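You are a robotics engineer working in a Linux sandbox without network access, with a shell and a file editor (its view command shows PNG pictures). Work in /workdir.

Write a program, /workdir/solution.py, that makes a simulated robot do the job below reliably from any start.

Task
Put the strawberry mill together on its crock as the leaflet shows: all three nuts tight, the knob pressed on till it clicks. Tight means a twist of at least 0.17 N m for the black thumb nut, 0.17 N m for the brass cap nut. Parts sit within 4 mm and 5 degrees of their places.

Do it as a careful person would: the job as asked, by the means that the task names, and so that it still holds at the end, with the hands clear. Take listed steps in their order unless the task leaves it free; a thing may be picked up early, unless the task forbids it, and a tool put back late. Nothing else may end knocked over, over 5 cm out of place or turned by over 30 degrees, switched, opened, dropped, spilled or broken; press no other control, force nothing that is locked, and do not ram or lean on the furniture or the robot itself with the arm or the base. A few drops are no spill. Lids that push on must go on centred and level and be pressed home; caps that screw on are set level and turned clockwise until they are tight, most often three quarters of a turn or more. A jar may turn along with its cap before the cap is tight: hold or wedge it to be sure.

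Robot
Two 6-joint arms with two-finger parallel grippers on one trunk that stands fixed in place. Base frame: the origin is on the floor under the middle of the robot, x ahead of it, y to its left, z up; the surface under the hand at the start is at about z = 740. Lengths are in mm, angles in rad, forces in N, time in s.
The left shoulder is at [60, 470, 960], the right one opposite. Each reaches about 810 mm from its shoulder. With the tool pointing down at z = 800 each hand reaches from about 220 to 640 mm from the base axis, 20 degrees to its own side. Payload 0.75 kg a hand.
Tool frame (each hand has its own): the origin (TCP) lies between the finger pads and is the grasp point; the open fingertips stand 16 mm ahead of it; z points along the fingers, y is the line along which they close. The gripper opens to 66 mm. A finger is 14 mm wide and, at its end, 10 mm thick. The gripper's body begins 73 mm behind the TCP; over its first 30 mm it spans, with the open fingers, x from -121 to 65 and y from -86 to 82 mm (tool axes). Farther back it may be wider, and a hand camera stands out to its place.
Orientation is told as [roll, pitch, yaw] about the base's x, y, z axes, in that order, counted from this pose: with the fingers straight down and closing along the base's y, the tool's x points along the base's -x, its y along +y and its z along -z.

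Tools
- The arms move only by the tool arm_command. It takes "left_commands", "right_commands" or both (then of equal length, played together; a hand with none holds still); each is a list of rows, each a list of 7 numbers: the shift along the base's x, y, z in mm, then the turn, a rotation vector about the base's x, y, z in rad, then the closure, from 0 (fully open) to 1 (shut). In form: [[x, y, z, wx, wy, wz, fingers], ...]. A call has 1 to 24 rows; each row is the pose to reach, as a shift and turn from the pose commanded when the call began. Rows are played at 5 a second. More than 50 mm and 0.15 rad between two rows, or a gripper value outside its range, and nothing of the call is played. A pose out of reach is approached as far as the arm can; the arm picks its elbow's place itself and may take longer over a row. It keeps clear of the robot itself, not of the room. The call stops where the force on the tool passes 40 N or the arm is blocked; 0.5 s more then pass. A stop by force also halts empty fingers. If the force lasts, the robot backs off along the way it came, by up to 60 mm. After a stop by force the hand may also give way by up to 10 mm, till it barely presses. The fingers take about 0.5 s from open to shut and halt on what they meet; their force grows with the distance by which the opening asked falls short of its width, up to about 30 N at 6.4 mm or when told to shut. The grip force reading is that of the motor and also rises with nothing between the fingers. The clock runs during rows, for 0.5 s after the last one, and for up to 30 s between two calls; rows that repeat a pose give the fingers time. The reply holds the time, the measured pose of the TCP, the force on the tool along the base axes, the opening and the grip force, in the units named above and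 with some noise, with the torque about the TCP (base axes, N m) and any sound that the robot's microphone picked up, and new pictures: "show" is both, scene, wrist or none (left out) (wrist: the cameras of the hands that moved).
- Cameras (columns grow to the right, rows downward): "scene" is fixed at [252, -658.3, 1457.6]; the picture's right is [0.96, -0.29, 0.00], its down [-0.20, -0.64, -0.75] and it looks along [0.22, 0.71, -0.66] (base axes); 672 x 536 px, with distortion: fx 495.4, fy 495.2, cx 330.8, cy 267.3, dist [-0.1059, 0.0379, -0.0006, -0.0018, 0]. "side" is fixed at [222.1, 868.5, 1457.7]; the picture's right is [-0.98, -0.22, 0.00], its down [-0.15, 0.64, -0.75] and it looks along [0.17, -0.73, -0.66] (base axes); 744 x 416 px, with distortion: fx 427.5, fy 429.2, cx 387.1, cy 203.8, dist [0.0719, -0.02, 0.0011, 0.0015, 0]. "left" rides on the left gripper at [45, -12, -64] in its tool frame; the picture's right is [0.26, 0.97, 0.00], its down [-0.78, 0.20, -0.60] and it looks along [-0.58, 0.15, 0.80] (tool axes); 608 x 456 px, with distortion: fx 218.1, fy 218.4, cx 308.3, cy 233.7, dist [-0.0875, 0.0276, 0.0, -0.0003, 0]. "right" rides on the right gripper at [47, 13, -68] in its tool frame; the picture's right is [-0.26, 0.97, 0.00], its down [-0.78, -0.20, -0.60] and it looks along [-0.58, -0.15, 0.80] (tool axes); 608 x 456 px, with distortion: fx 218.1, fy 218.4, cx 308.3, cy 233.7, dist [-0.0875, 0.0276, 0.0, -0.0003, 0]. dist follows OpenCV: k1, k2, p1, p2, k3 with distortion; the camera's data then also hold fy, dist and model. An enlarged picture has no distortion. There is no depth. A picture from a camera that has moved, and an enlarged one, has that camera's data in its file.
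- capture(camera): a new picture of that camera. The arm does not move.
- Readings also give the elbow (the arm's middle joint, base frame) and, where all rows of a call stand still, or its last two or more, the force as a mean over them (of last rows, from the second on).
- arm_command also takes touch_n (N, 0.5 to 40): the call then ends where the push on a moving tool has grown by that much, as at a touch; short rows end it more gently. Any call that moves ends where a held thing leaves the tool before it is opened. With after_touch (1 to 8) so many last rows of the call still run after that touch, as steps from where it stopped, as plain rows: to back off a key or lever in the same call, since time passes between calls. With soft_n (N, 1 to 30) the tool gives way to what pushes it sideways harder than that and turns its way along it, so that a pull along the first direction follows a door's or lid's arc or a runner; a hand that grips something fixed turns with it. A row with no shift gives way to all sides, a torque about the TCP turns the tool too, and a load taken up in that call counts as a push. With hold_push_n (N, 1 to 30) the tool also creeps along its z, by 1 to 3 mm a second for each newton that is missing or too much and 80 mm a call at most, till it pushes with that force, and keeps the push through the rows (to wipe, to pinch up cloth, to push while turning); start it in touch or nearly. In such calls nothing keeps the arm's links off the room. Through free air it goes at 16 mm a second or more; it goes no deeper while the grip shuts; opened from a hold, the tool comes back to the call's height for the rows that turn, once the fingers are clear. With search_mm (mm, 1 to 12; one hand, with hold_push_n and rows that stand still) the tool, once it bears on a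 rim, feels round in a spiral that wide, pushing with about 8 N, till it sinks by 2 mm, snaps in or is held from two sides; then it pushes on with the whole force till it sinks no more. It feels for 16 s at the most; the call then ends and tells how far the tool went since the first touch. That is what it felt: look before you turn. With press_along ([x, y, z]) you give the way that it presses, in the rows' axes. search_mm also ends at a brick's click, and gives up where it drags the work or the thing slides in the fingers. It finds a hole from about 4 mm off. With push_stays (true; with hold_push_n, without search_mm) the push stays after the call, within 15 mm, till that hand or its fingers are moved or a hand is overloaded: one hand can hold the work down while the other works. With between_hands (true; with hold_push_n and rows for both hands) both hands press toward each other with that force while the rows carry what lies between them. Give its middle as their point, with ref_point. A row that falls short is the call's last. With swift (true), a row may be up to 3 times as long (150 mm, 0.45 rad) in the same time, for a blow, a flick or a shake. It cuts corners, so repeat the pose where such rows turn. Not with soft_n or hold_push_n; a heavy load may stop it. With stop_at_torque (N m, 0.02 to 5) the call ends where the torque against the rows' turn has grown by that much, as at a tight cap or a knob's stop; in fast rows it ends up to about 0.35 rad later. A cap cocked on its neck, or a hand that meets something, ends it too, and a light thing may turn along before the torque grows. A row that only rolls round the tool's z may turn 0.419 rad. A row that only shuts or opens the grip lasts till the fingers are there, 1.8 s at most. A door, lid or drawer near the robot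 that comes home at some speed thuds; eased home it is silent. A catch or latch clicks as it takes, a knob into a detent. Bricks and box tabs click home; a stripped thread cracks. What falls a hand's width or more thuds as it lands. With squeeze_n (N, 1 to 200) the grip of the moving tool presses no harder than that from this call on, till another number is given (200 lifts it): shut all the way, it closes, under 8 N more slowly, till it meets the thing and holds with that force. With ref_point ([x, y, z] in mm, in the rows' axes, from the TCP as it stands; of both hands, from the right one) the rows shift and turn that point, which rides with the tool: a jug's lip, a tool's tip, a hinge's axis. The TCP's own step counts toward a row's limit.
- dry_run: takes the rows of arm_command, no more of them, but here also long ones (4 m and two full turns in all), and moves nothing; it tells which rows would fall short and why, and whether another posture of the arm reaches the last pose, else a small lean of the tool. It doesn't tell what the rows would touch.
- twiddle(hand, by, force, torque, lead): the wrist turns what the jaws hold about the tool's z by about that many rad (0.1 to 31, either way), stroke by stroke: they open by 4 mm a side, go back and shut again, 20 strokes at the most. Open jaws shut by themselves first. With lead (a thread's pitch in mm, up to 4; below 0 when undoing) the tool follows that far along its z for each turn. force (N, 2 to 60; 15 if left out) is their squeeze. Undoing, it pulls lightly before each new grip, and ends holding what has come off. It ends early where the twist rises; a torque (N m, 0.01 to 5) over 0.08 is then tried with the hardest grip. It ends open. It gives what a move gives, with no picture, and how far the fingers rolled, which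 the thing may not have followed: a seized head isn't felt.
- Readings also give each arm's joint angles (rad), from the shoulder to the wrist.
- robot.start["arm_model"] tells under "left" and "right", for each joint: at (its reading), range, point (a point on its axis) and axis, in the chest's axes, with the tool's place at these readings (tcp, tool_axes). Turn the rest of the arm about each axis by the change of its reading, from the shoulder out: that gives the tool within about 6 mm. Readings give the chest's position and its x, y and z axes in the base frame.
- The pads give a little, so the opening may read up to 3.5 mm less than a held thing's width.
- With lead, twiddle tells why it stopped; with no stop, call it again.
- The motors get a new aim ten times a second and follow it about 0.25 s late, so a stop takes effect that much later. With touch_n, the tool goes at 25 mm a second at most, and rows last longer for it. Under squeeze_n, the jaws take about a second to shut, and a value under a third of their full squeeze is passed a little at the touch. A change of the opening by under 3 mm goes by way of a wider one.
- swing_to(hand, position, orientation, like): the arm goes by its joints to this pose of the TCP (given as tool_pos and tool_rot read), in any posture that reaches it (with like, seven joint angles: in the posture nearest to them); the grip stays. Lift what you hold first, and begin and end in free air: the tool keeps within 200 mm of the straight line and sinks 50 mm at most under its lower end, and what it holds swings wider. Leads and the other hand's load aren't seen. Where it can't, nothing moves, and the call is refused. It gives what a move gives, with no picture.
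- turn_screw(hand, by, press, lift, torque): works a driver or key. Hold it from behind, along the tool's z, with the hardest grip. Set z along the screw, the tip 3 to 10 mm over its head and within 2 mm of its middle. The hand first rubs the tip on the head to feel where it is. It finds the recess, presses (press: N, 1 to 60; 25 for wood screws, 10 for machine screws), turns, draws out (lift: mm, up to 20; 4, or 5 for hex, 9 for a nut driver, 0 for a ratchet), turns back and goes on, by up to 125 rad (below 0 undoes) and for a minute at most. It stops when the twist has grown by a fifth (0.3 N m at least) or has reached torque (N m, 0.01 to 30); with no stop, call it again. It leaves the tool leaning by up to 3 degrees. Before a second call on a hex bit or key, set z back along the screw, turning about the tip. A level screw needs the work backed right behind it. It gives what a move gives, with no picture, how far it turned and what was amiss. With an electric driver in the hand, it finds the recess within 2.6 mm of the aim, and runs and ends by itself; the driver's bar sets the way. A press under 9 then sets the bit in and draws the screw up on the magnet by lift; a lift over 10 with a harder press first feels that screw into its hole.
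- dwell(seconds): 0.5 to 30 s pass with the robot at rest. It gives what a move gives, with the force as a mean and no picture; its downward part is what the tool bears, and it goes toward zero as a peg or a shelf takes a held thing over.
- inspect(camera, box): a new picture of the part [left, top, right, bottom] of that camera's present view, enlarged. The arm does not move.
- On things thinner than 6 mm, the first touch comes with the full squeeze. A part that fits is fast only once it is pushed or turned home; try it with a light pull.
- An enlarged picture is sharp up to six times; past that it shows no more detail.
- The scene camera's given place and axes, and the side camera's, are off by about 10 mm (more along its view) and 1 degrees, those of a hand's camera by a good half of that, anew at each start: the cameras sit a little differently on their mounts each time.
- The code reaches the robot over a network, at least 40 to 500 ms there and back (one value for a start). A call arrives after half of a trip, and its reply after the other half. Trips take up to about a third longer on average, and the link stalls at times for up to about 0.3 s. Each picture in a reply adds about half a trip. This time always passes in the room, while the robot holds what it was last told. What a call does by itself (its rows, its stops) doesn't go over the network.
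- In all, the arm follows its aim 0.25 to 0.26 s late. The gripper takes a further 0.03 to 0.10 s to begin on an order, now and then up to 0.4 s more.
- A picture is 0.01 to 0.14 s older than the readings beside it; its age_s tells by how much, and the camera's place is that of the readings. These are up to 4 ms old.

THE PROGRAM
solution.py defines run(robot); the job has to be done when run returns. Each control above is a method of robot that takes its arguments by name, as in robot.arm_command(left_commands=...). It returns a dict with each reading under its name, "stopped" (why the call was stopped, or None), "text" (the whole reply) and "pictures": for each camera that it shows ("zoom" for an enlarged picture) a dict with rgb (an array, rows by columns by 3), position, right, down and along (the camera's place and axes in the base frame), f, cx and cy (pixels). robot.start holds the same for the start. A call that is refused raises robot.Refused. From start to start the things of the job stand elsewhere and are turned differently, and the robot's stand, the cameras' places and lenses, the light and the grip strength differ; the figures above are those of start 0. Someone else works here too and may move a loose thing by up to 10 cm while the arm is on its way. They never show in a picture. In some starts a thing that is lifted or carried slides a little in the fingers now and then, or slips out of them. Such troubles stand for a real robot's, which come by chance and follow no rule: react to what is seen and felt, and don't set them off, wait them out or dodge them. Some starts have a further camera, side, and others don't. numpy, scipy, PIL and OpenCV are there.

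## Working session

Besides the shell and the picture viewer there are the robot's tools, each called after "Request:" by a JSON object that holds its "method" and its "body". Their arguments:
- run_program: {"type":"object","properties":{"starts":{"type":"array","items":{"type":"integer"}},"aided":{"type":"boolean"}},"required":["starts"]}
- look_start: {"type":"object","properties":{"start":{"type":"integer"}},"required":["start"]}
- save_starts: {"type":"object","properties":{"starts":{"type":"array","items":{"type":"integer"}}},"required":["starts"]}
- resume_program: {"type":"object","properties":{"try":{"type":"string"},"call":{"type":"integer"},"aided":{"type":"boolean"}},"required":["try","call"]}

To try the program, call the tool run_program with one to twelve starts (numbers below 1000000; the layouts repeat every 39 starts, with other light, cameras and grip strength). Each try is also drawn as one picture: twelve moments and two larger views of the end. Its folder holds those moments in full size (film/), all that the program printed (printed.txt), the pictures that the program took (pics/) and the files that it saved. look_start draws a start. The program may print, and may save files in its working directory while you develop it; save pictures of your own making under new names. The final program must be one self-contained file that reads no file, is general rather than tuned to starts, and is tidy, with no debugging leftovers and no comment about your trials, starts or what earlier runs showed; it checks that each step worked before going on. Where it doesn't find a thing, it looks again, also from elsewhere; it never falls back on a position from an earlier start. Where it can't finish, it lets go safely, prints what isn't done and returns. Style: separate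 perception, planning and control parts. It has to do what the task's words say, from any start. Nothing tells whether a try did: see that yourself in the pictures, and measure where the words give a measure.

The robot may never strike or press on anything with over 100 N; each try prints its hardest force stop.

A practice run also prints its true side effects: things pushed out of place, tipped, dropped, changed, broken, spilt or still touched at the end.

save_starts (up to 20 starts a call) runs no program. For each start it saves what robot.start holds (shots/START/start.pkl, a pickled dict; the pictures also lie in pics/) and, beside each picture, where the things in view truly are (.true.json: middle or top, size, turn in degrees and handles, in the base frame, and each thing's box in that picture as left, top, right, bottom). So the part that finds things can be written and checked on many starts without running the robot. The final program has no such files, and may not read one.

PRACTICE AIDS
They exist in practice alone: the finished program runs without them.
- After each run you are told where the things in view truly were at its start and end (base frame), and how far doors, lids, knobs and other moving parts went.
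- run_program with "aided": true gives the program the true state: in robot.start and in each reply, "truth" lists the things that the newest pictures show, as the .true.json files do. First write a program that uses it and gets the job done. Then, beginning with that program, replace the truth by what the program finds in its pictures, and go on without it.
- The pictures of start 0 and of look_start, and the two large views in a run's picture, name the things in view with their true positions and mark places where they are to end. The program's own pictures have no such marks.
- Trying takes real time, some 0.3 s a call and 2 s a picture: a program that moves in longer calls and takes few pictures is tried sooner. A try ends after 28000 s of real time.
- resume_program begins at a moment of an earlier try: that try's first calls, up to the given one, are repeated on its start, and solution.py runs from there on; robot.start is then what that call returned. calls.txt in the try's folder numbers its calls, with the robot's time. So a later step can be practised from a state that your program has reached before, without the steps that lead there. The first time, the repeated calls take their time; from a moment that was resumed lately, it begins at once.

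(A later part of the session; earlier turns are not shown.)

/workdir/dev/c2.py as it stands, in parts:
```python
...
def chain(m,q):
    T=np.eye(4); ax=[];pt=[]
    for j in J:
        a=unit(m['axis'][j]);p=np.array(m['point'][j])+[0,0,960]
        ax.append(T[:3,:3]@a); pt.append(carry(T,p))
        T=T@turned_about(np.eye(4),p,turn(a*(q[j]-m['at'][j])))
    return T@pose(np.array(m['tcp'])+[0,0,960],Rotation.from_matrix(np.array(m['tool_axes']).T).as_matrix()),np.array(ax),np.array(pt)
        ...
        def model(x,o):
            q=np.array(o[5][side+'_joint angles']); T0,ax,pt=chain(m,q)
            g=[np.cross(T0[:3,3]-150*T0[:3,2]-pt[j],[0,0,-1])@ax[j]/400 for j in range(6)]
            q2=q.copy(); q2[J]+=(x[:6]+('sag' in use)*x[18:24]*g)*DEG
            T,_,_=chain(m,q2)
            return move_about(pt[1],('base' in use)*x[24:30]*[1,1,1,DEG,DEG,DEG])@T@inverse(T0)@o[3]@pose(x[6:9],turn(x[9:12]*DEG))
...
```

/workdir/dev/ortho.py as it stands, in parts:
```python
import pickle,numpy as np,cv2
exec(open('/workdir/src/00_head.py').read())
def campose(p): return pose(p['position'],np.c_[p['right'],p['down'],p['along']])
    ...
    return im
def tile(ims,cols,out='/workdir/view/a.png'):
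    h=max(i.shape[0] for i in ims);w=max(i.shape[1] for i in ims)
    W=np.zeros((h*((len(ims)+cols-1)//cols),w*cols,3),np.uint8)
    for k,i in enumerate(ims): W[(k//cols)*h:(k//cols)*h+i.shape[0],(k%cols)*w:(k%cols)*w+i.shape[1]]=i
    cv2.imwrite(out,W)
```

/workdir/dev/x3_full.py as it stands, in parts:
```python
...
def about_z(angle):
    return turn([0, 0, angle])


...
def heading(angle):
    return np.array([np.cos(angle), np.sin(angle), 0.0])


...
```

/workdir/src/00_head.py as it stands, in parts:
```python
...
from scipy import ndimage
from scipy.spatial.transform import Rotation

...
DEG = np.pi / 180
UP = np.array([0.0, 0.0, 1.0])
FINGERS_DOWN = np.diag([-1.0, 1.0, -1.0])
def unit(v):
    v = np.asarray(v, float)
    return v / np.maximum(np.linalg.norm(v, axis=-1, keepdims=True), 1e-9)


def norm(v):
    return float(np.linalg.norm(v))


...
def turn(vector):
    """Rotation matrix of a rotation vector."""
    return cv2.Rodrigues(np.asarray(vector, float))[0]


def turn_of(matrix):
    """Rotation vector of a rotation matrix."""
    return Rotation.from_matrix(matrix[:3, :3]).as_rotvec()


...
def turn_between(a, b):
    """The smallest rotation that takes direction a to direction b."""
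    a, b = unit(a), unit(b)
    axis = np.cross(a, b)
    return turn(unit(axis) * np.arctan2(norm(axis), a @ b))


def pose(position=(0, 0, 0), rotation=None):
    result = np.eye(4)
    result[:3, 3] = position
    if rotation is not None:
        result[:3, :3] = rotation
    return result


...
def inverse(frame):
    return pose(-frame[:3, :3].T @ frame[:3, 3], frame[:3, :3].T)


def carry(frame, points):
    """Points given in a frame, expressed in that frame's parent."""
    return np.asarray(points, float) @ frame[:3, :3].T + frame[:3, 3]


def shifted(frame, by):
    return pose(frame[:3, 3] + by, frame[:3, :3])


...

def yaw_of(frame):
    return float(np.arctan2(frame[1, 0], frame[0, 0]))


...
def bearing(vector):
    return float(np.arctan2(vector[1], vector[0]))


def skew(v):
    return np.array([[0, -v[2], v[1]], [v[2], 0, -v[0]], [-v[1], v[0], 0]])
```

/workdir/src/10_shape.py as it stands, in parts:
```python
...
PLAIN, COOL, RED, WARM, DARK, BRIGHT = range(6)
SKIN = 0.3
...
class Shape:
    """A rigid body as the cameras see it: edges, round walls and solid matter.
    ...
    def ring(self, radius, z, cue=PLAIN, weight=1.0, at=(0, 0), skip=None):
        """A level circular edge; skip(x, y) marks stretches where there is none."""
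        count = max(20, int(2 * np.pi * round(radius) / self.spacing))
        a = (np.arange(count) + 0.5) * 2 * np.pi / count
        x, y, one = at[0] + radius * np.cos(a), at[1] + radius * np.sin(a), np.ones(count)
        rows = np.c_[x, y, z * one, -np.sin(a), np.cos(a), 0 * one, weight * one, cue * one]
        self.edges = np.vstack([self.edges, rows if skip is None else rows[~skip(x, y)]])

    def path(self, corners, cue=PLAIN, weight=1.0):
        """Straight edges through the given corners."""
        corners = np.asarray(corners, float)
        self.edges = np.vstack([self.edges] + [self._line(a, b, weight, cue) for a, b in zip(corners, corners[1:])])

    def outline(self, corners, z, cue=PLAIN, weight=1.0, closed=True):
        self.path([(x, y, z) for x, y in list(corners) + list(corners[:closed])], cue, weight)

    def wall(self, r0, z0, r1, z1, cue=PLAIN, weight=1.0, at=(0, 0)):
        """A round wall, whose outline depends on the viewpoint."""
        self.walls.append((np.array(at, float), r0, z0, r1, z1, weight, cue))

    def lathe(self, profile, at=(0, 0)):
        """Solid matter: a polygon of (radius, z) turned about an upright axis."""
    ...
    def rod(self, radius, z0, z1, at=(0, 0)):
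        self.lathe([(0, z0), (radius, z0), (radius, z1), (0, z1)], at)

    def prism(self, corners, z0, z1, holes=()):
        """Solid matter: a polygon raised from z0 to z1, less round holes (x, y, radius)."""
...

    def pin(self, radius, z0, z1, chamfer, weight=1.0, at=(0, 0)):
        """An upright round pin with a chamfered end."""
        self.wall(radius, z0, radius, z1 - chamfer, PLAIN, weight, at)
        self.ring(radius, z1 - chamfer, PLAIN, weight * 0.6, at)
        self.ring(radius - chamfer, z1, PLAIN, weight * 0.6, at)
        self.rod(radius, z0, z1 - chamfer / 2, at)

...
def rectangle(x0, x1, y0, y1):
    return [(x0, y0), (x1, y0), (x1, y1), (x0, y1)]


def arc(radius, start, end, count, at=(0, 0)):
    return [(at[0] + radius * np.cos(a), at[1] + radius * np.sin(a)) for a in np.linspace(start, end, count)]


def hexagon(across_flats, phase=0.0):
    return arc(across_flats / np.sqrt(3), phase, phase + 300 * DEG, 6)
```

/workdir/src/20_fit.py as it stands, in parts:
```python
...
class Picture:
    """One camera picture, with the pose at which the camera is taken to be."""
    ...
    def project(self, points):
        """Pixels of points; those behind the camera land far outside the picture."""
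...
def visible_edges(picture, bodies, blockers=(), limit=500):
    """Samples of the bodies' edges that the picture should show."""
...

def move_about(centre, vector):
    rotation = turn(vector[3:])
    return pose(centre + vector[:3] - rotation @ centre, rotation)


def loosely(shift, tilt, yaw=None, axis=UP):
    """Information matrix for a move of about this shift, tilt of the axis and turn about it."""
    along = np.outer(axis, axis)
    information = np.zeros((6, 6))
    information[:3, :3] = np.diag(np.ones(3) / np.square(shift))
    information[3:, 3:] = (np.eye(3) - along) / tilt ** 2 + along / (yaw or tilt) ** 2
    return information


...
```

```bash
cd /workdir; python - <<'E'
import re
s=open('src/10_shape.py').read()
s=s.replace('''    def pin(self, radius''','''    def hull(self, corners):
        """Solid matter: the convex hull of some corners."""
        corners = np.array(corners, float)
        faces = ConvexHull(corners).equations

        def inside(x, y, z):
            return np.all([a * x + b * y + c * z + d < -SKIN for a, b, c, d in faces], axis=0)
        self.solids.append((corners.min(0), corners.max(0), inside))

    def pin(self, radius''')
open('src/10_shape.py','w').write(s)
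s=open('src/00_head.py').read()
s=s.replace("from scipy.spatial.transform","from scipy.spatial import ConvexHull, cKDTree\nfrom scipy.spatial.transform")
s=s.replace('''def yaw_of(''','''def move_about(centre, vector):
    """The move made of a shift and a turn about centre."""
    rotation = turn(vector[3:])
    return pose(centre + vector[:3] - rotation @ centre, rotation)


def difference(frame, goal, centre):
    """The shift and the turn about centre that take a frame to its goal."""
    move = goal @ inverse(frame)
    return np.r_[carry(move, centre) - centre, turn_of(move)]


def yaw_of(''')
open('src/00_head.py','w').write(s)
s=open('src/20_fit.py').read()
s=s.replace('''def move_about(centre, vector):
    rotation = turn(vector[3:])
    return pose(centre + vector[:3] - rotation @ centre, rotation)


''','')
open('src/20_fit.py','w').write(s)
E
cat > src/15_parts.py <<'E'


def crock_shape():
    s = Shape(1.5)
    s.ring(69, 102.5, COOL, skip=lambda x, y: abs(y) < 22)
    s.ring(62.8, 102.5, -BRIGHT)
    s.wall(69, 8, 69, 100, weight=0.5)
    s.lathe([(0, 0), (63, 0), (69, 6), (69, 102.5), (65.7, 104), (62.8, 102.5), (62.8, 6), (0, 6)])
    for k in (1, -1):
        s.outline([(k * 68, -k * 20.4), (k * 101.7, -k * 20.4), (k * 101.7, k * 20.4), (k * 68, k * 20.4)],
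                  103, COOL, closed=False)
        s.prism(rectangle(k * 64, k * 101.7, -20.4, 20.4), 92, 103)
        for j in (1, -1):
            s.prism(rectangle(k * 76, k * 100, j * 14.5, j * 19.6), 102, 110)
    return s


def hopper_shape():
    s = Shape(1.5)
    s.ring(68, 49, COOL, skip=lambda x, y: abs(y) < 15)
    s.ring(57.7, 49, -COOL)
    s.ring(46.65, 2.9, COOL)
    s.ring(36.8, 2.9, -COOL)
    s.ring(68, 45.2, weight=0.3, skip=lambda x, y: abs(y) < 15)
    s.lathe([(36.8, 0), (48.7, 0), (60.5, 45.2), (68, 45.2), (68, 49), (57.7, 49), (46.65, 2.9), (36.8, 2.9)])
    for k in (1, -1):
        s.outline([(k * 66.5, -k * 13.3), (k * 99.8, -k * 13.3), (k * 99.8, k * 13.3), (k * 66.5, k * 13.3)],
                  48.6, COOL, closed=False)
        s.prism(rectangle(k * 63, k * 99.8, -13.3, 13.3), 45.2, 48.6)
        s.pin(2.9, 48.6, 62.8, 0.9, at=(k * STUD_X, 0))
    return s


def sieve_shape():
    s = Shape(0.8)
    s.ring(44, 3, COOL)
    s.ring(44, 0, weight=0.3)
    s.rod(44, 0, 3)
    s.pin(5.5, 3, 21, 2.0)
    return s


def paddle_shape():
    s = Shape(0.7)
    s.ring(10.3, 24)
    s.wall(10.3, 6, 10.3, 24, weight=0.5)
    s.rod(10.3, 0, 24)
    s.wall(6, 24, 6, 52)
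    s.ring(6, 52, weight=0.5)
    s.rod(6, 0, 52)
    corners = hexagon(9.6, -30 * DEG)
    s.outline(corners, 60)
    s.prism(corners, 51, 60)
    for x, y in corners:
        s.path([(x, y, 52), (x, y, 60)])
    s.pin(2.85, 60, 67, 0.8)
    for start in (0, np.pi):
        rim = np.c_[arc(42, start, start + 120.5 * DEG, 13), np.linspace(3, 19, 13)]
        hub = rim * (0.25, 0.25, 1)
        s.path([hub[0], *rim, hub[-1]], DARK)
        for k in range(0, 12, 2):
            patch = np.vstack([rim[k:k + 3], hub[k:k + 3]])
            s.hull(np.vstack([patch - (0, 0, 0.5), patch - (0, 0, 3)]))
    return s


def bar_shape():
    s = Shape(1.0)
    corners = rectangle(-100, 100, -13, 13)
    holes = [(0, 0, 6.3), (STUD_X, 0, 3.5), (-STUD_X, 0, 3.5)]
    s.outline(corners, 6, RED)
    s.outline(corners, 0, RED, 0.5)
    for x, y, radius in holes:
        s.ring(radius, 6, -RED, at=(x, y))
    s.prism(corners, 0, 6, holes)
    return s


def nut_shape():
    s = Shape(0.5)
    s.ring(12.1, 14, COOL)
    s.ring(3.3, 14, DARK)
    s.wall(12.5, 3, 12.5, 13.5, DARK)
    s.ring(12.5, 3, DARK, 0.5)
    s.lathe([(0, 0), (8, 0), (8, 3), (12.5, 3), (12.5, 14), (0, 14)])
    return s


def drum_shape(radius, height, cue):
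    """A plain upright cylinder with a chamfered top."""
    s = Shape(0.5)
    s.ring(radius - 1.2, height)
    s.ring(radius, height - 1.2, cue, 0.6)
    s.wall(radius, 0.5, radius, height - 1.2, cue)
    s.ring(radius, 0.5, cue, 0.5)
    s.lathe([(0, 0), (radius, 0), (radius, height - 1.2), (radius - 1.2, height), (0, height)])
    return s


def crank_shape():
    """The origin lies in the hexagon hole, and x points to the pin."""
    s = Shape(0.6)
    half = arc(7.9, 0, 88.6 * DEG, 5, (56.3, 1.1)) + arc(5.1, 88.6 * DEG, np.pi, 5, (-5.75, 5.4))
    corners = half + [(x, -y) for x, y in half[::-1]]
    s.outline(corners, 7.6, COOL)
    s.outline(corners, 0, weight=0.3)
    s.outline(hexagon(10.05, 30 * DEG), 7.6, -COOL)
    s.prism(corners, 0, 7.6, [(0, 0, 5.2)])
    s.pin(3.9, 7.6, 26, 1.4, at=(CRANK_ARM, 0))
    return s


def finger_shape(side):
    """One finger of the shut gripper, in the tool's frame; side is the sign of its y."""
    front, rear, outer = (8.35, 0, 16), (-1.55, 0, 16), (8.35, 1.6, 16)
    front_root, rear_root, outer_root = (18.3, 5.3, -35), (-22.4, 5.75, -45), (18.7, 23.9, -35)
    mirror = np.array([1, side, 1.0])
    s = Shape(0.8)
    s.path(np.array([front, rear]) * mirror, weight=3)
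    for a, b, share in ((front, front_root, 0.8), (rear, rear_root, 0.8), (outer, outer_root, 0.6)):
        s.path(np.array([a, a + share * np.subtract(b, a)]) * mirror)
    s.hull(np.array([front, rear, outer, (-1.55, 1.6, 16), front_root, rear_root, outer_root, (-22.4, 26, -45),
                     (21, 7, -44), (21, 26, -44), (18, 7, -60), (18, 26, -60), (-22, 7, -60), (-22, 26, -60)]) * mirror)
    return s


STUD_X = 86.2
CRANK_ARM = 54.3
SHAPES = dict(crock=crock_shape(), hopper=hopper_shape(), sieve=sieve_shape(), paddle=paddle_shape(),
              bar=bar_shape(), nut=nut_shape(), crank=crank_shape(),
              cap=drum_shape(11.5, 17, WARM), knob=drum_shape(11, 34, RED))
FINGERS = {side: finger_shape(side) for side in (1, -1)}
E
cat > src/40_kinematics.py <<'E'


# =============================================================================
# Control
# =============================================================================

WRIST_TO_TCP = 200.0
ARM_STRETCH = 596.0     # the most that is asked between shoulder and wrist


class Chain:
    """An arm's six joints, as the robot describes them."""

    def __init__(self, model, chest):
        self.used = [i for i, axis in enumerate(model['axis']) if norm(axis) > 0.5]
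        self.axes = unit(np.array(model['axis'])[self.used]) @ chest[:3, :3].T
        self.points = carry(chest, np.array(model['point'])[self.used])
        self.rest = np.array(model['at'])[self.used]
        self.limits = np.array(model['range'])[self.used]
        self.tool = chest @ pose(model['tcp'], Rotation.from_matrix(np.transpose(model['tool_axes'])).as_matrix())
        self.shoulder = self.points[1]

    def forward(self, joints):
        """The tool's pose, and each joint's axis and a point on it."""
        rotation, shift, axes, points = np.eye(3), np.zeros(3), [], []
        for axis, point, angle in zip(self.axes, self.points, joints - self.rest):
            axes.append(rotation @ axis)
            points.append(rotation @ point + shift)
            rotation = rotation @ turn(axis * angle)
            shift = points[-1] - rotation @ point
        return pose(shift, rotation) @ self.tool, np.array(axes), np.array(points)

    def jacobian(self, joints, centre):
        _, axes, points = self.forward(joints)
        return np.c_[np.cross(axes, centre - points), axes].T

    def solve(self, goal, joints):
        """The joint angles near the given ones that put the tool at goal, or None."""
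        for _ in range(30):
            tool, axes, points = self.forward(joints)
            error = difference(tool, goal, tool[:3, 3])
            if norm(error * (1, 1, 1, 200, 200, 200)) < 0.01:
                return joints
            step = np.linalg.lstsq(np.c_[np.cross(axes, tool[:3, 3] - points), axes].T, error, rcond=1e-7)[0]
            joints = joints + step * min(1.0, 0.4 / np.abs(step).max())
        return None

    def posture(self, goal):
        """Joint angles for a tool pose with the elbow up and the wrist bent down, or None."""
        wrist = goal[:3, 3] - WRIST_TO_TCP * goal[:3, 2] - self.shoulder
        if norm(wrist) > ARM_STRETCH or norm(wrist[:2]) < 120:
            return None
        bend = 2 * np.arccos(norm(wrist) / 606)
        rise = np.arcsin(wrist[2] / norm(wrist))
        joints = np.array([bearing(wrist) * self.axes[0, 2], 1.375 - rise - bend / 2, 0.196 + bend, 0, 1, 0])
        tool, axes, _ = self.forward(joints)
        forearm = axes[3] * np.sign(axes[3] @ wrist)
        joints[4] = np.arccos(np.clip(forearm @ goal[:3, 2], -1, 1))
        joints[3] = turn_of(turn_between(axes[4], np.cross(forearm, goal[:3, 2]))) @ axes[3]
        tool, axes, _ = self.forward(joints)
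        joints[5] = turn_of(goal @ inverse(tool)) @ axes[5]
        joints = self.solve(goal, joints)
        if joints is None or joints[4] < 0.3 or abs(joints[3]) > 2.0:
            return None
        return joints if np.all((joints > self.limits[:, 0] + 0.1) & (joints < self.limits[:, 1] - 0.1)) else None


class Calibration:
    """Where an arm's tool and camera truly are when its motors report a pose.

    The errors are: offset and sag of each joint, the camera's place on its
    mount (shift and turn, in the tool's axes) and the shift of the arm's foot.
    """
    OFFSET, SAG, MOUNT, FOOT = slice(0, 6), slice(6, 12), slice(12, 18), slice(18, 21)
    SPREAD = np.r_[np.array([1, 1, 1, 3, 3, 3, 0.01, 0.5, 0.5, 2, 2, 0.01]) * DEG,
                   12, 12, 12, [0.5 * DEG] * 3, 4, 4, 4]

    def __init__(self, chain):
        self.chain = chain
        self.errors = np.zeros(len(self.SPREAD))
        self.told_mounts = []

    def note_mount(self, read_tool, told_camera):
        self.told_mounts.append(inverse(read_tool) @ told_camera)
        mounts = np.array(self.told_mounts)
        self.told_mount = pose(mounts[:, :3, 3].mean(0), Rotation.from_matrix(mounts[:, :3, :3]).mean().as_matrix())

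    @property
    def mount(self):
        """The camera's pose in the tool's frame."""
        return move_about(self.told_mount[:3, 3], self.errors[self.MOUNT]) @ self.told_mount

    def loads(self, joints):
        """How hard the hand's weight bears on each joint, about 1 at the most."""
        tool, axes, points = self.chain.forward(joints)
        return np.sum(np.cross(tool[:3, 3] - 120 * tool[:3, 2] - points, -UP) * axes, 1) / (500, 500, 300, 200, 200, 200)

    def bend(self, joints):
        return self.errors[self.OFFSET] + self.errors[self.SAG] * self.loads(joints)

    def tool(self, joints):
        return shifted(self.chain.forward(joints + self.bend(joints))[0], self.errors[self.FOOT])

    def joints_for(self, tool, near=None):
        """The joint readings at which the tool truly has this pose, or None."""
        goal = shifted(tool, -self.errors[self.FOOT])
        joints = self.chain.posture(goal) if near is None else self.chain.solve(goal, near)
        return None if joints is None else joints - self.bend(joints)

    def sensitivity(self, joints, centre):
        """How a thing seen at centre seems to move with each of the errors."""
        tool = self.tool(joints)
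        axes, eye = tool[:3, :3], carry(tool, self.mount[:3, 3])
        jacobian = self.chain.jacobian(joints + self.bend(joints), centre - self.errors[self.FOOT])
        return np.hstack([jacobian, jacobian * self.loads(joints), np.vstack([axes, 0 * axes]),
                          np.vstack([-skew(centre - eye) @ axes, axes]), np.eye(6, 3)])
E
cat > src/45_arm.py <<'E'


STIFFNESS = np.array([43, 265, 227, 10.4, 37, 10.4])        # of the joints, N m per rad
FRICTION_BAND = np.array([6, 14, 8, 3, 3.5, 4.5]) * 1e-3    # how far a joint trails its aim
DROOP = np.array([0, 22, 11, 0, 0, 0]) * 1e-3               # how far it hangs below its aim
FULL_GAP = 66.0


class Link:
    """The robot, and its latest readings."""

    def __init__(self, robot):
        self.robot = robot
        self.readings = dict(robot.start)

    def call(self, control, **arguments):
        reply = getattr(self.robot, control)(**arguments)
        self.readings.update(reply)
        return reply


class Arm:
    """One arm, moved joint by joint so that friction and softness are allowed for."""

    def __init__(self, link, side):
        self.link, self.side = link, side
        start = link.robot.start
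        chest = pose(start['chest position'], Rotation.from_matrix(np.transpose(start['chest axes'])).as_matrix())
        self.chain = Chain(start['arm_model'][side], chest)
        self.calibration = Calibration(self.chain)
        self.calibration.note_mount(self.read_tool, Picture(start['pictures'][side]).told)
        self.shoulder = self.chain.shoulder
        self.lead = np.zeros(6)     # how far each joint's aim runs ahead of it
        self.closure = 0.0
        self.take_readings()

    def reading(self, name):
        return np.array(self.link.readings[f'{self.side}_{name}'])

    @property
    def read_tool(self):
        return pose(self.reading('tool_pos'), Rotation.from_euler('xyz', self.reading('tool_rot')).as_matrix() @ FINGERS_DOWN)

    @property
    def tool(self):
        return self.calibration.tool(self.joints)

    @property
    def gap(self):
        return float(self.reading('finger_gap'))

    def take_readings(self, read_tool=None):
        coarse = self.reading('joint angles')[self.chain.used]
        exact = self.chain.solve(self.read_tool if read_tool is None else read_tool, coarse)
        self.joints = coarse if exact is None else exact

    def photograph(self, box=None):
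        """A picture from the hand's camera, enlarged to a box if one is given."""
        if box is None:
            picture = Picture(self.link.call('capture', camera=self.side)['pictures'][self.side])
        else:
            picture = Picture(self.link.call('inspect', camera=self.side, box=box)['pictures']['zoom'])
        self.calibration.note_mount(self.read_tool, picture.told)
        self.take_readings(picture.told @ inverse(self.calibration.told_mount))
        picture.joints, picture.frame = self.joints, self.tool @ self.calibration.mount
        return picture

    def send(self, changes, free=True, step=40.0, **options):
        """Change the joints' aims by each of the given amounts in turn; True unless the robot stopped."""
        start, before = self.joints - DROOP + self.lead, self.joints
        aims, last = [self.chain.forward(start)[0]], start
        for change in changes:
            stages = [self.chain.forward(last + share * (start + change - last))[0] for share in np.linspace(0, 1, 9)]
            lengths = [difference(a, b, a[:3, 3]) for a, b in zip(stages, stages[1:])]
            count = int(8 * max(max(norm(d[:3]) / step, norm(d[3:]) / min(0.14, step / 150)) for d in lengths)) + 1
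            aims += [self.chain.forward(last + (k + 1) / count * (start + change - last))[0] for k in range(count)]
            last = start + change
        for first in range(0, len(aims) - 1, 24):
            base = aims[first]
            rows = [[*map(float, difference(base, aim, base[:3, 3])), self.closure] for aim in aims[first + 1:first + 25]]
            reply = self.link.call('arm_command', **{f'{self.side}_commands': rows}, **options)
            if reply['stopped']:
                break
        self.take_readings()
        self.lead = self.lead + changes[-1] - (self.joints - before)
        if reply['stopped']:
            self.lead = np.zeros(6)
        elif free:
            self.lead = np.clip(self.lead, -1.3 * FRICTION_BAND, 1.3 * FRICTION_BAND)
        return not reply['stopped']

    def follow(self, waypoints, **options):
        """Go through some joint readings, with the aims leading by the friction's band."""
        changes, lead, last = [], self.lead, self.joints
        for joints in waypoints:
            lead = np.where(np.abs(joints - last) > 4e-4, np.sign(joints - last) * FRICTION_BAND, lead)
            changes.append(joints - self.joints + lead - self.lead)
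            last = joints
        return self.send(changes, **options)

    def line(self, goal):
        """Joint readings along the straight way to a tool pose, or None."""
        tool, joints, waypoints = self.tool, self.joints, []
        way = difference(tool, goal, tool[:3, 3])
        count = int(max(norm(way[:3]) / 30, norm(way[3:]) / 0.12)) + 1
        for k in range(count):
            joints = self.calibration.joints_for(move_about(tool[:3, 3], way * (k + 1) / count) @ tool, joints)
            if joints is None:
                return None
            waypoints.append(joints)
        return waypoints

    def glide(self, goal, **options):
        waypoints = self.line(goal)
        return waypoints is not None and self.follow(waypoints, **options)

    def settle(self, goal, point=None, within=0.4, height=1.5, tries=6):
        """Bring the tool to a pose, and a point that rides with it very near its place.

        The big joints stick, so the wrist alone makes up the last millimetres.
        """
        point = np.array([0, 0, 12.0]) if point is None else point
        wrist = (0, 0, -WRIST_TO_TCP)
        for _ in range(tries):
            tool = self.tool
            centre = carry(tool, point)
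            error = difference(tool, goal, centre)
            if norm(carry(goal, wrist)[:2] - carry(tool, wrist)[:2]) > 3 + within or abs(error[2]) > height:
                self.glide(goal, step=15)
            elif norm(error[:2]) > within or abs(error[5]) > 0.25 * DEG + within / 100:
                weights = np.array([1, 1, 0.2, 10, 10, 100])
                jacobian = self.chain.jacobian(self.joints, centre)[:, 3:] * weights[:, None]
                self.follow([self.joints + np.r_[0, 0, 0, np.linalg.lstsq(jacobian, error * weights, rcond=None)[0]]])
            else:
                return True
        return False

    def lead_for(self, force, centre):
        """How far the aims must run ahead of the joints to push with a force at centre."""
        return self.chain.jacobian(self.joints, centre)[:3].T @ force / 1000 / STIFFNESS

    def push(self, force, centre, step=6.0):
        lead = self.lead_for(force, centre)
        return self.send([lead + FRICTION_BAND * np.tanh(2 * lead / FRICTION_BAND) - self.lead], free=False, step=step)

    def ease(self):
        """Stop pushing on whatever the tool touches."""
        return self.send([np.clip(self.lead, -0.6 * FRICTION_BAND, 0.6 * FRICTION_BAND) - self.lead], step=10)

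    def set_gap(self, gap):
        self.closure = float(np.clip(1 - gap / FULL_GAP, 0, 1))
        self.send([np.zeros(6)] * 2, free=False)
E
cat > dev/build.sh <<'E'
#!/bin/bash
# build.sh [dev driver ...]
cd /workdir; cat src/*.py "$@" > solution.py; python -m py_compile solution.py && wc -l solution.py
E
chmod +x dev/build.sh
cat > dev/lib.py <<'E'
import glob,pickle,json,sys,time
exec(''.join(open(f).read() for f in sorted(glob.glob('/workdir/src/*.py'))))
np.set_printoptions(linewidth=200,suppress=True,precision=2)
def tile(ims,cols,out='/workdir/view/a.png'):
    h=max(i.shape[0] for i in ims);w=max(i.shape[1] for i in ims)
    W=np.zeros((h*((len(ims)+cols-1)//cols),w*cols,3),np.uint8)
    for k,i in enumerate(ims): W[(k//cols)*h:(k//cols)*h+i.shape[0],(k%cols)*w:(k%cols)*w+i.shape[1]]=i
    cv2.imwrite(out,W)
def draw(pic,bodies=(),blockers=(),sc=1,col=(0,255,0),im=None,text=None):
    if im is None:
        im=(255*(pic.rgb[:,:,::-1]/255.)**0.75).astype(np.uint8)
        if sc!=1: im=cv2.resize(im,None,fx=sc,fy=sc,interpolation=cv2.INTER_CUBIC if sc>1 else cv2.INTER_AREA)
    if len(bodies):
        P=visible_edges(pic,bodies,blockers,500)[:,:3]
        for u,v in np.round((pic.project(P)+0.5)*sc-0.5).astype(int): im[min(v,im.shape[0]-1),max(u-1,0):u+1]=col
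    if text: cv2.putText(im,text,(3,14),0,.5,(0,0,0),3); cv2.putText(im,text,(3,14),0,.5,(255,255,255),1)
    return im
E
python - <<'E'
exec(open('/workdir/dev/lib.py').read())
st=pickle.load(open('shots/0/start.pkl','rb'))
class R: start=st
for side in('left','right'):
    A=Arm(Link(R),side); print(A.joints,A.chain.posture(A.tool))
    rng=np.random.default_rng(0); bad=0; t=time.time()
    for i in range(300):
        q=np.array([rng.uniform(-.5,1.2),rng.uniform(-.3,1),rng.uniform(.6,2.2),rng.uniform(-1.5,1.5),rng.uniform(.35,2),rng.uniform(-2.9,2.9)])
        p=A.chain.posture(A.chain.forward(q)[0])
        if p is None or abs(p-q).max()>1e-3: bad+=1; print(q,p)
    print(bad,(time.time()-t)/300)
E
```

```text
[ 0.63  0.27  1.45 -0.    1.45  0.63] [ 0.63  0.27  1.45 -0.    1.45  0.63]
[ 1.12 -0.26  0.71 -1.42  1.45 -1.62] None
[-0.1  -0.29  0.65  1.47  0.75 -2.66] None
2 0.001040025552113851
[1.05 0.2  1.26 0.   1.7  1.04] [1.05 0.2  1.26 0.   1.7  1.04]
[ 1.12 -0.26  0.71 -1.42  1.45 -1.62] None
[-0.1  -0.29  0.65  1.47  0.75 -2.66] None
2 0.0009328007698059082
```

```bash
cd /workdir; df -h . | tail -1; ls runs/006_start0/pics | head -5; head -5 runs/006_start0/calls.txt | cut -c1-200; cat > dev/rec.py <<'E'


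import pickle, traceback
class Recorder:
    def __init__(s,robot): s._r=robot; s.start=robot.start; s.Refused=robot.Refused; s.log=[('start',{},s._strip(robot.start))]
    def _strip(s,r):
        r=dict(r); r['pictures']={k:{**{a:b for a,b in p.items() if a!='rgb'},'png':cv2.imencode('.png',np.asarray(p['rgb']))[1].tobytes()} for k,p in r.get('pictures',{}).items()}
        return r
    def __getattr__(s,name):
        def f(**k):
            r=getattr(s._r,name)(**k); s.log.append((name,k,s._strip(r))); return r
        return f
    def save(s): pickle.dump(s.log,open('rec.pkl','wb'))
_run=run
def run(robot):
    R=Recorder(robot)
    try: _run(R)
    except Exception: traceback.print_exc(); print(traceback.format_exc())
    finally: R.save()
E
cat > dev/x4.py <<'E'


def aimed(azimuth, lean, sway=0.0, roll=0.0):
    return about_z(azimuth) @ turn([sway, -lean, 0]) @ about_z(roll) @ FINGERS_DOWN
def box_around(arm,points):
    pic=arm.full; pic.frame=arm.tool@arm.calibration.mount
    px=pic.project(points); lo=px.min(0); hi=px.max(0); mid=(lo+hi)/2; half=np.maximum((hi-lo)/2,(40,30))
    return [int(max(0,mid[0]-half[0])),int(max(0,mid[1]-half[1])),int(min(608,mid[0]+half[0])),int(min(456,mid[1]+half[1]))]
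def run(robot):
    link=Link(robot); T=list(robot.start['truth'])
    arms={s:Arm(link,s) for s in('left','right')}
    def park(A):
        sg=1 if A.side=='right' else -1
        A.follow([A.calibration.joints_for(pose(A.shoulder+250*heading(-sg*.1)+[0,0,60],aimed(-sg*.1,.1)))])
    for A in arms.values(): park(A)
    for A in arms.values():
        sg=1 if A.side=='right' else -1
        for r,az,lean,z in((260,10,5,1010),(260,55,5,1010),(430,55,10,1010),(420,30,10,1010),(420,3,10,1010),(560,8,20,1010),(580,38,22,1010)):
            az=sg*az*DEG; G=pose(np.r_[(A.shoulder+r*heading(az))[:2],z],aimed(az,lean*DEG))
            q=A.calibration.joints_for(G); A.follow([q]); print(np.round(difference(A.tool,G,G[:3,3])*[1,1,1,57,57,57],1))
            A.full=A.photograph(); T+=link.readings['truth']
        A.photograph([170,110,450,320])
        for name,views in(('stoneware crock',((20,0,0),(25,0,-sg*70))),('mill hopper' if sg<0 else 'red bridge bar',((10,0,0),(45,0,0),(20,25,0),(20,-25,0),(15,0,80),(15,0,-80),(20,0,150)))):
            t=[t for t in T if t['name']==name][0]; P=np.array([*t['centre'][:2],t['foot_top_z'][1]-10])
            for lean,sway,roll in views:
                for extra in range(0,50,4):
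                    R=aimed(bearing(P-A.shoulder),(lean+extra)*DEG,sway*DEG,roll*DEG)
                    G=pose(P-R@[40,A.calibration.mount[1,3],170],R); q=A.calibration.joints_for(G)
                    if q is not None: break
                if q is None: print('none',name,lean,sway,roll); continue
                A.follow([q]); print(name,lean+extra,np.round(difference(A.tool,G,G[:3,3])*[1,1,1,57,57,57],1))
                A.photograph(box_around(A,[P+125*heading(a) for a in np.arange(12)*np.pi/6]))
        park(A)
E
dev/build.sh dev/x4.py dev/rec.py
```

```text
/dev/vda        252G  1.7G   80G   3% /
000_left.json
000_left.png
000_right.json
000_right.png
000_scene.json
1 2.2 s arm_command
2 3.5 s arm_command
3 6.2 s arm_command
4 6.5 s capture
5 8.0 s arm_command
993 solution.py
```

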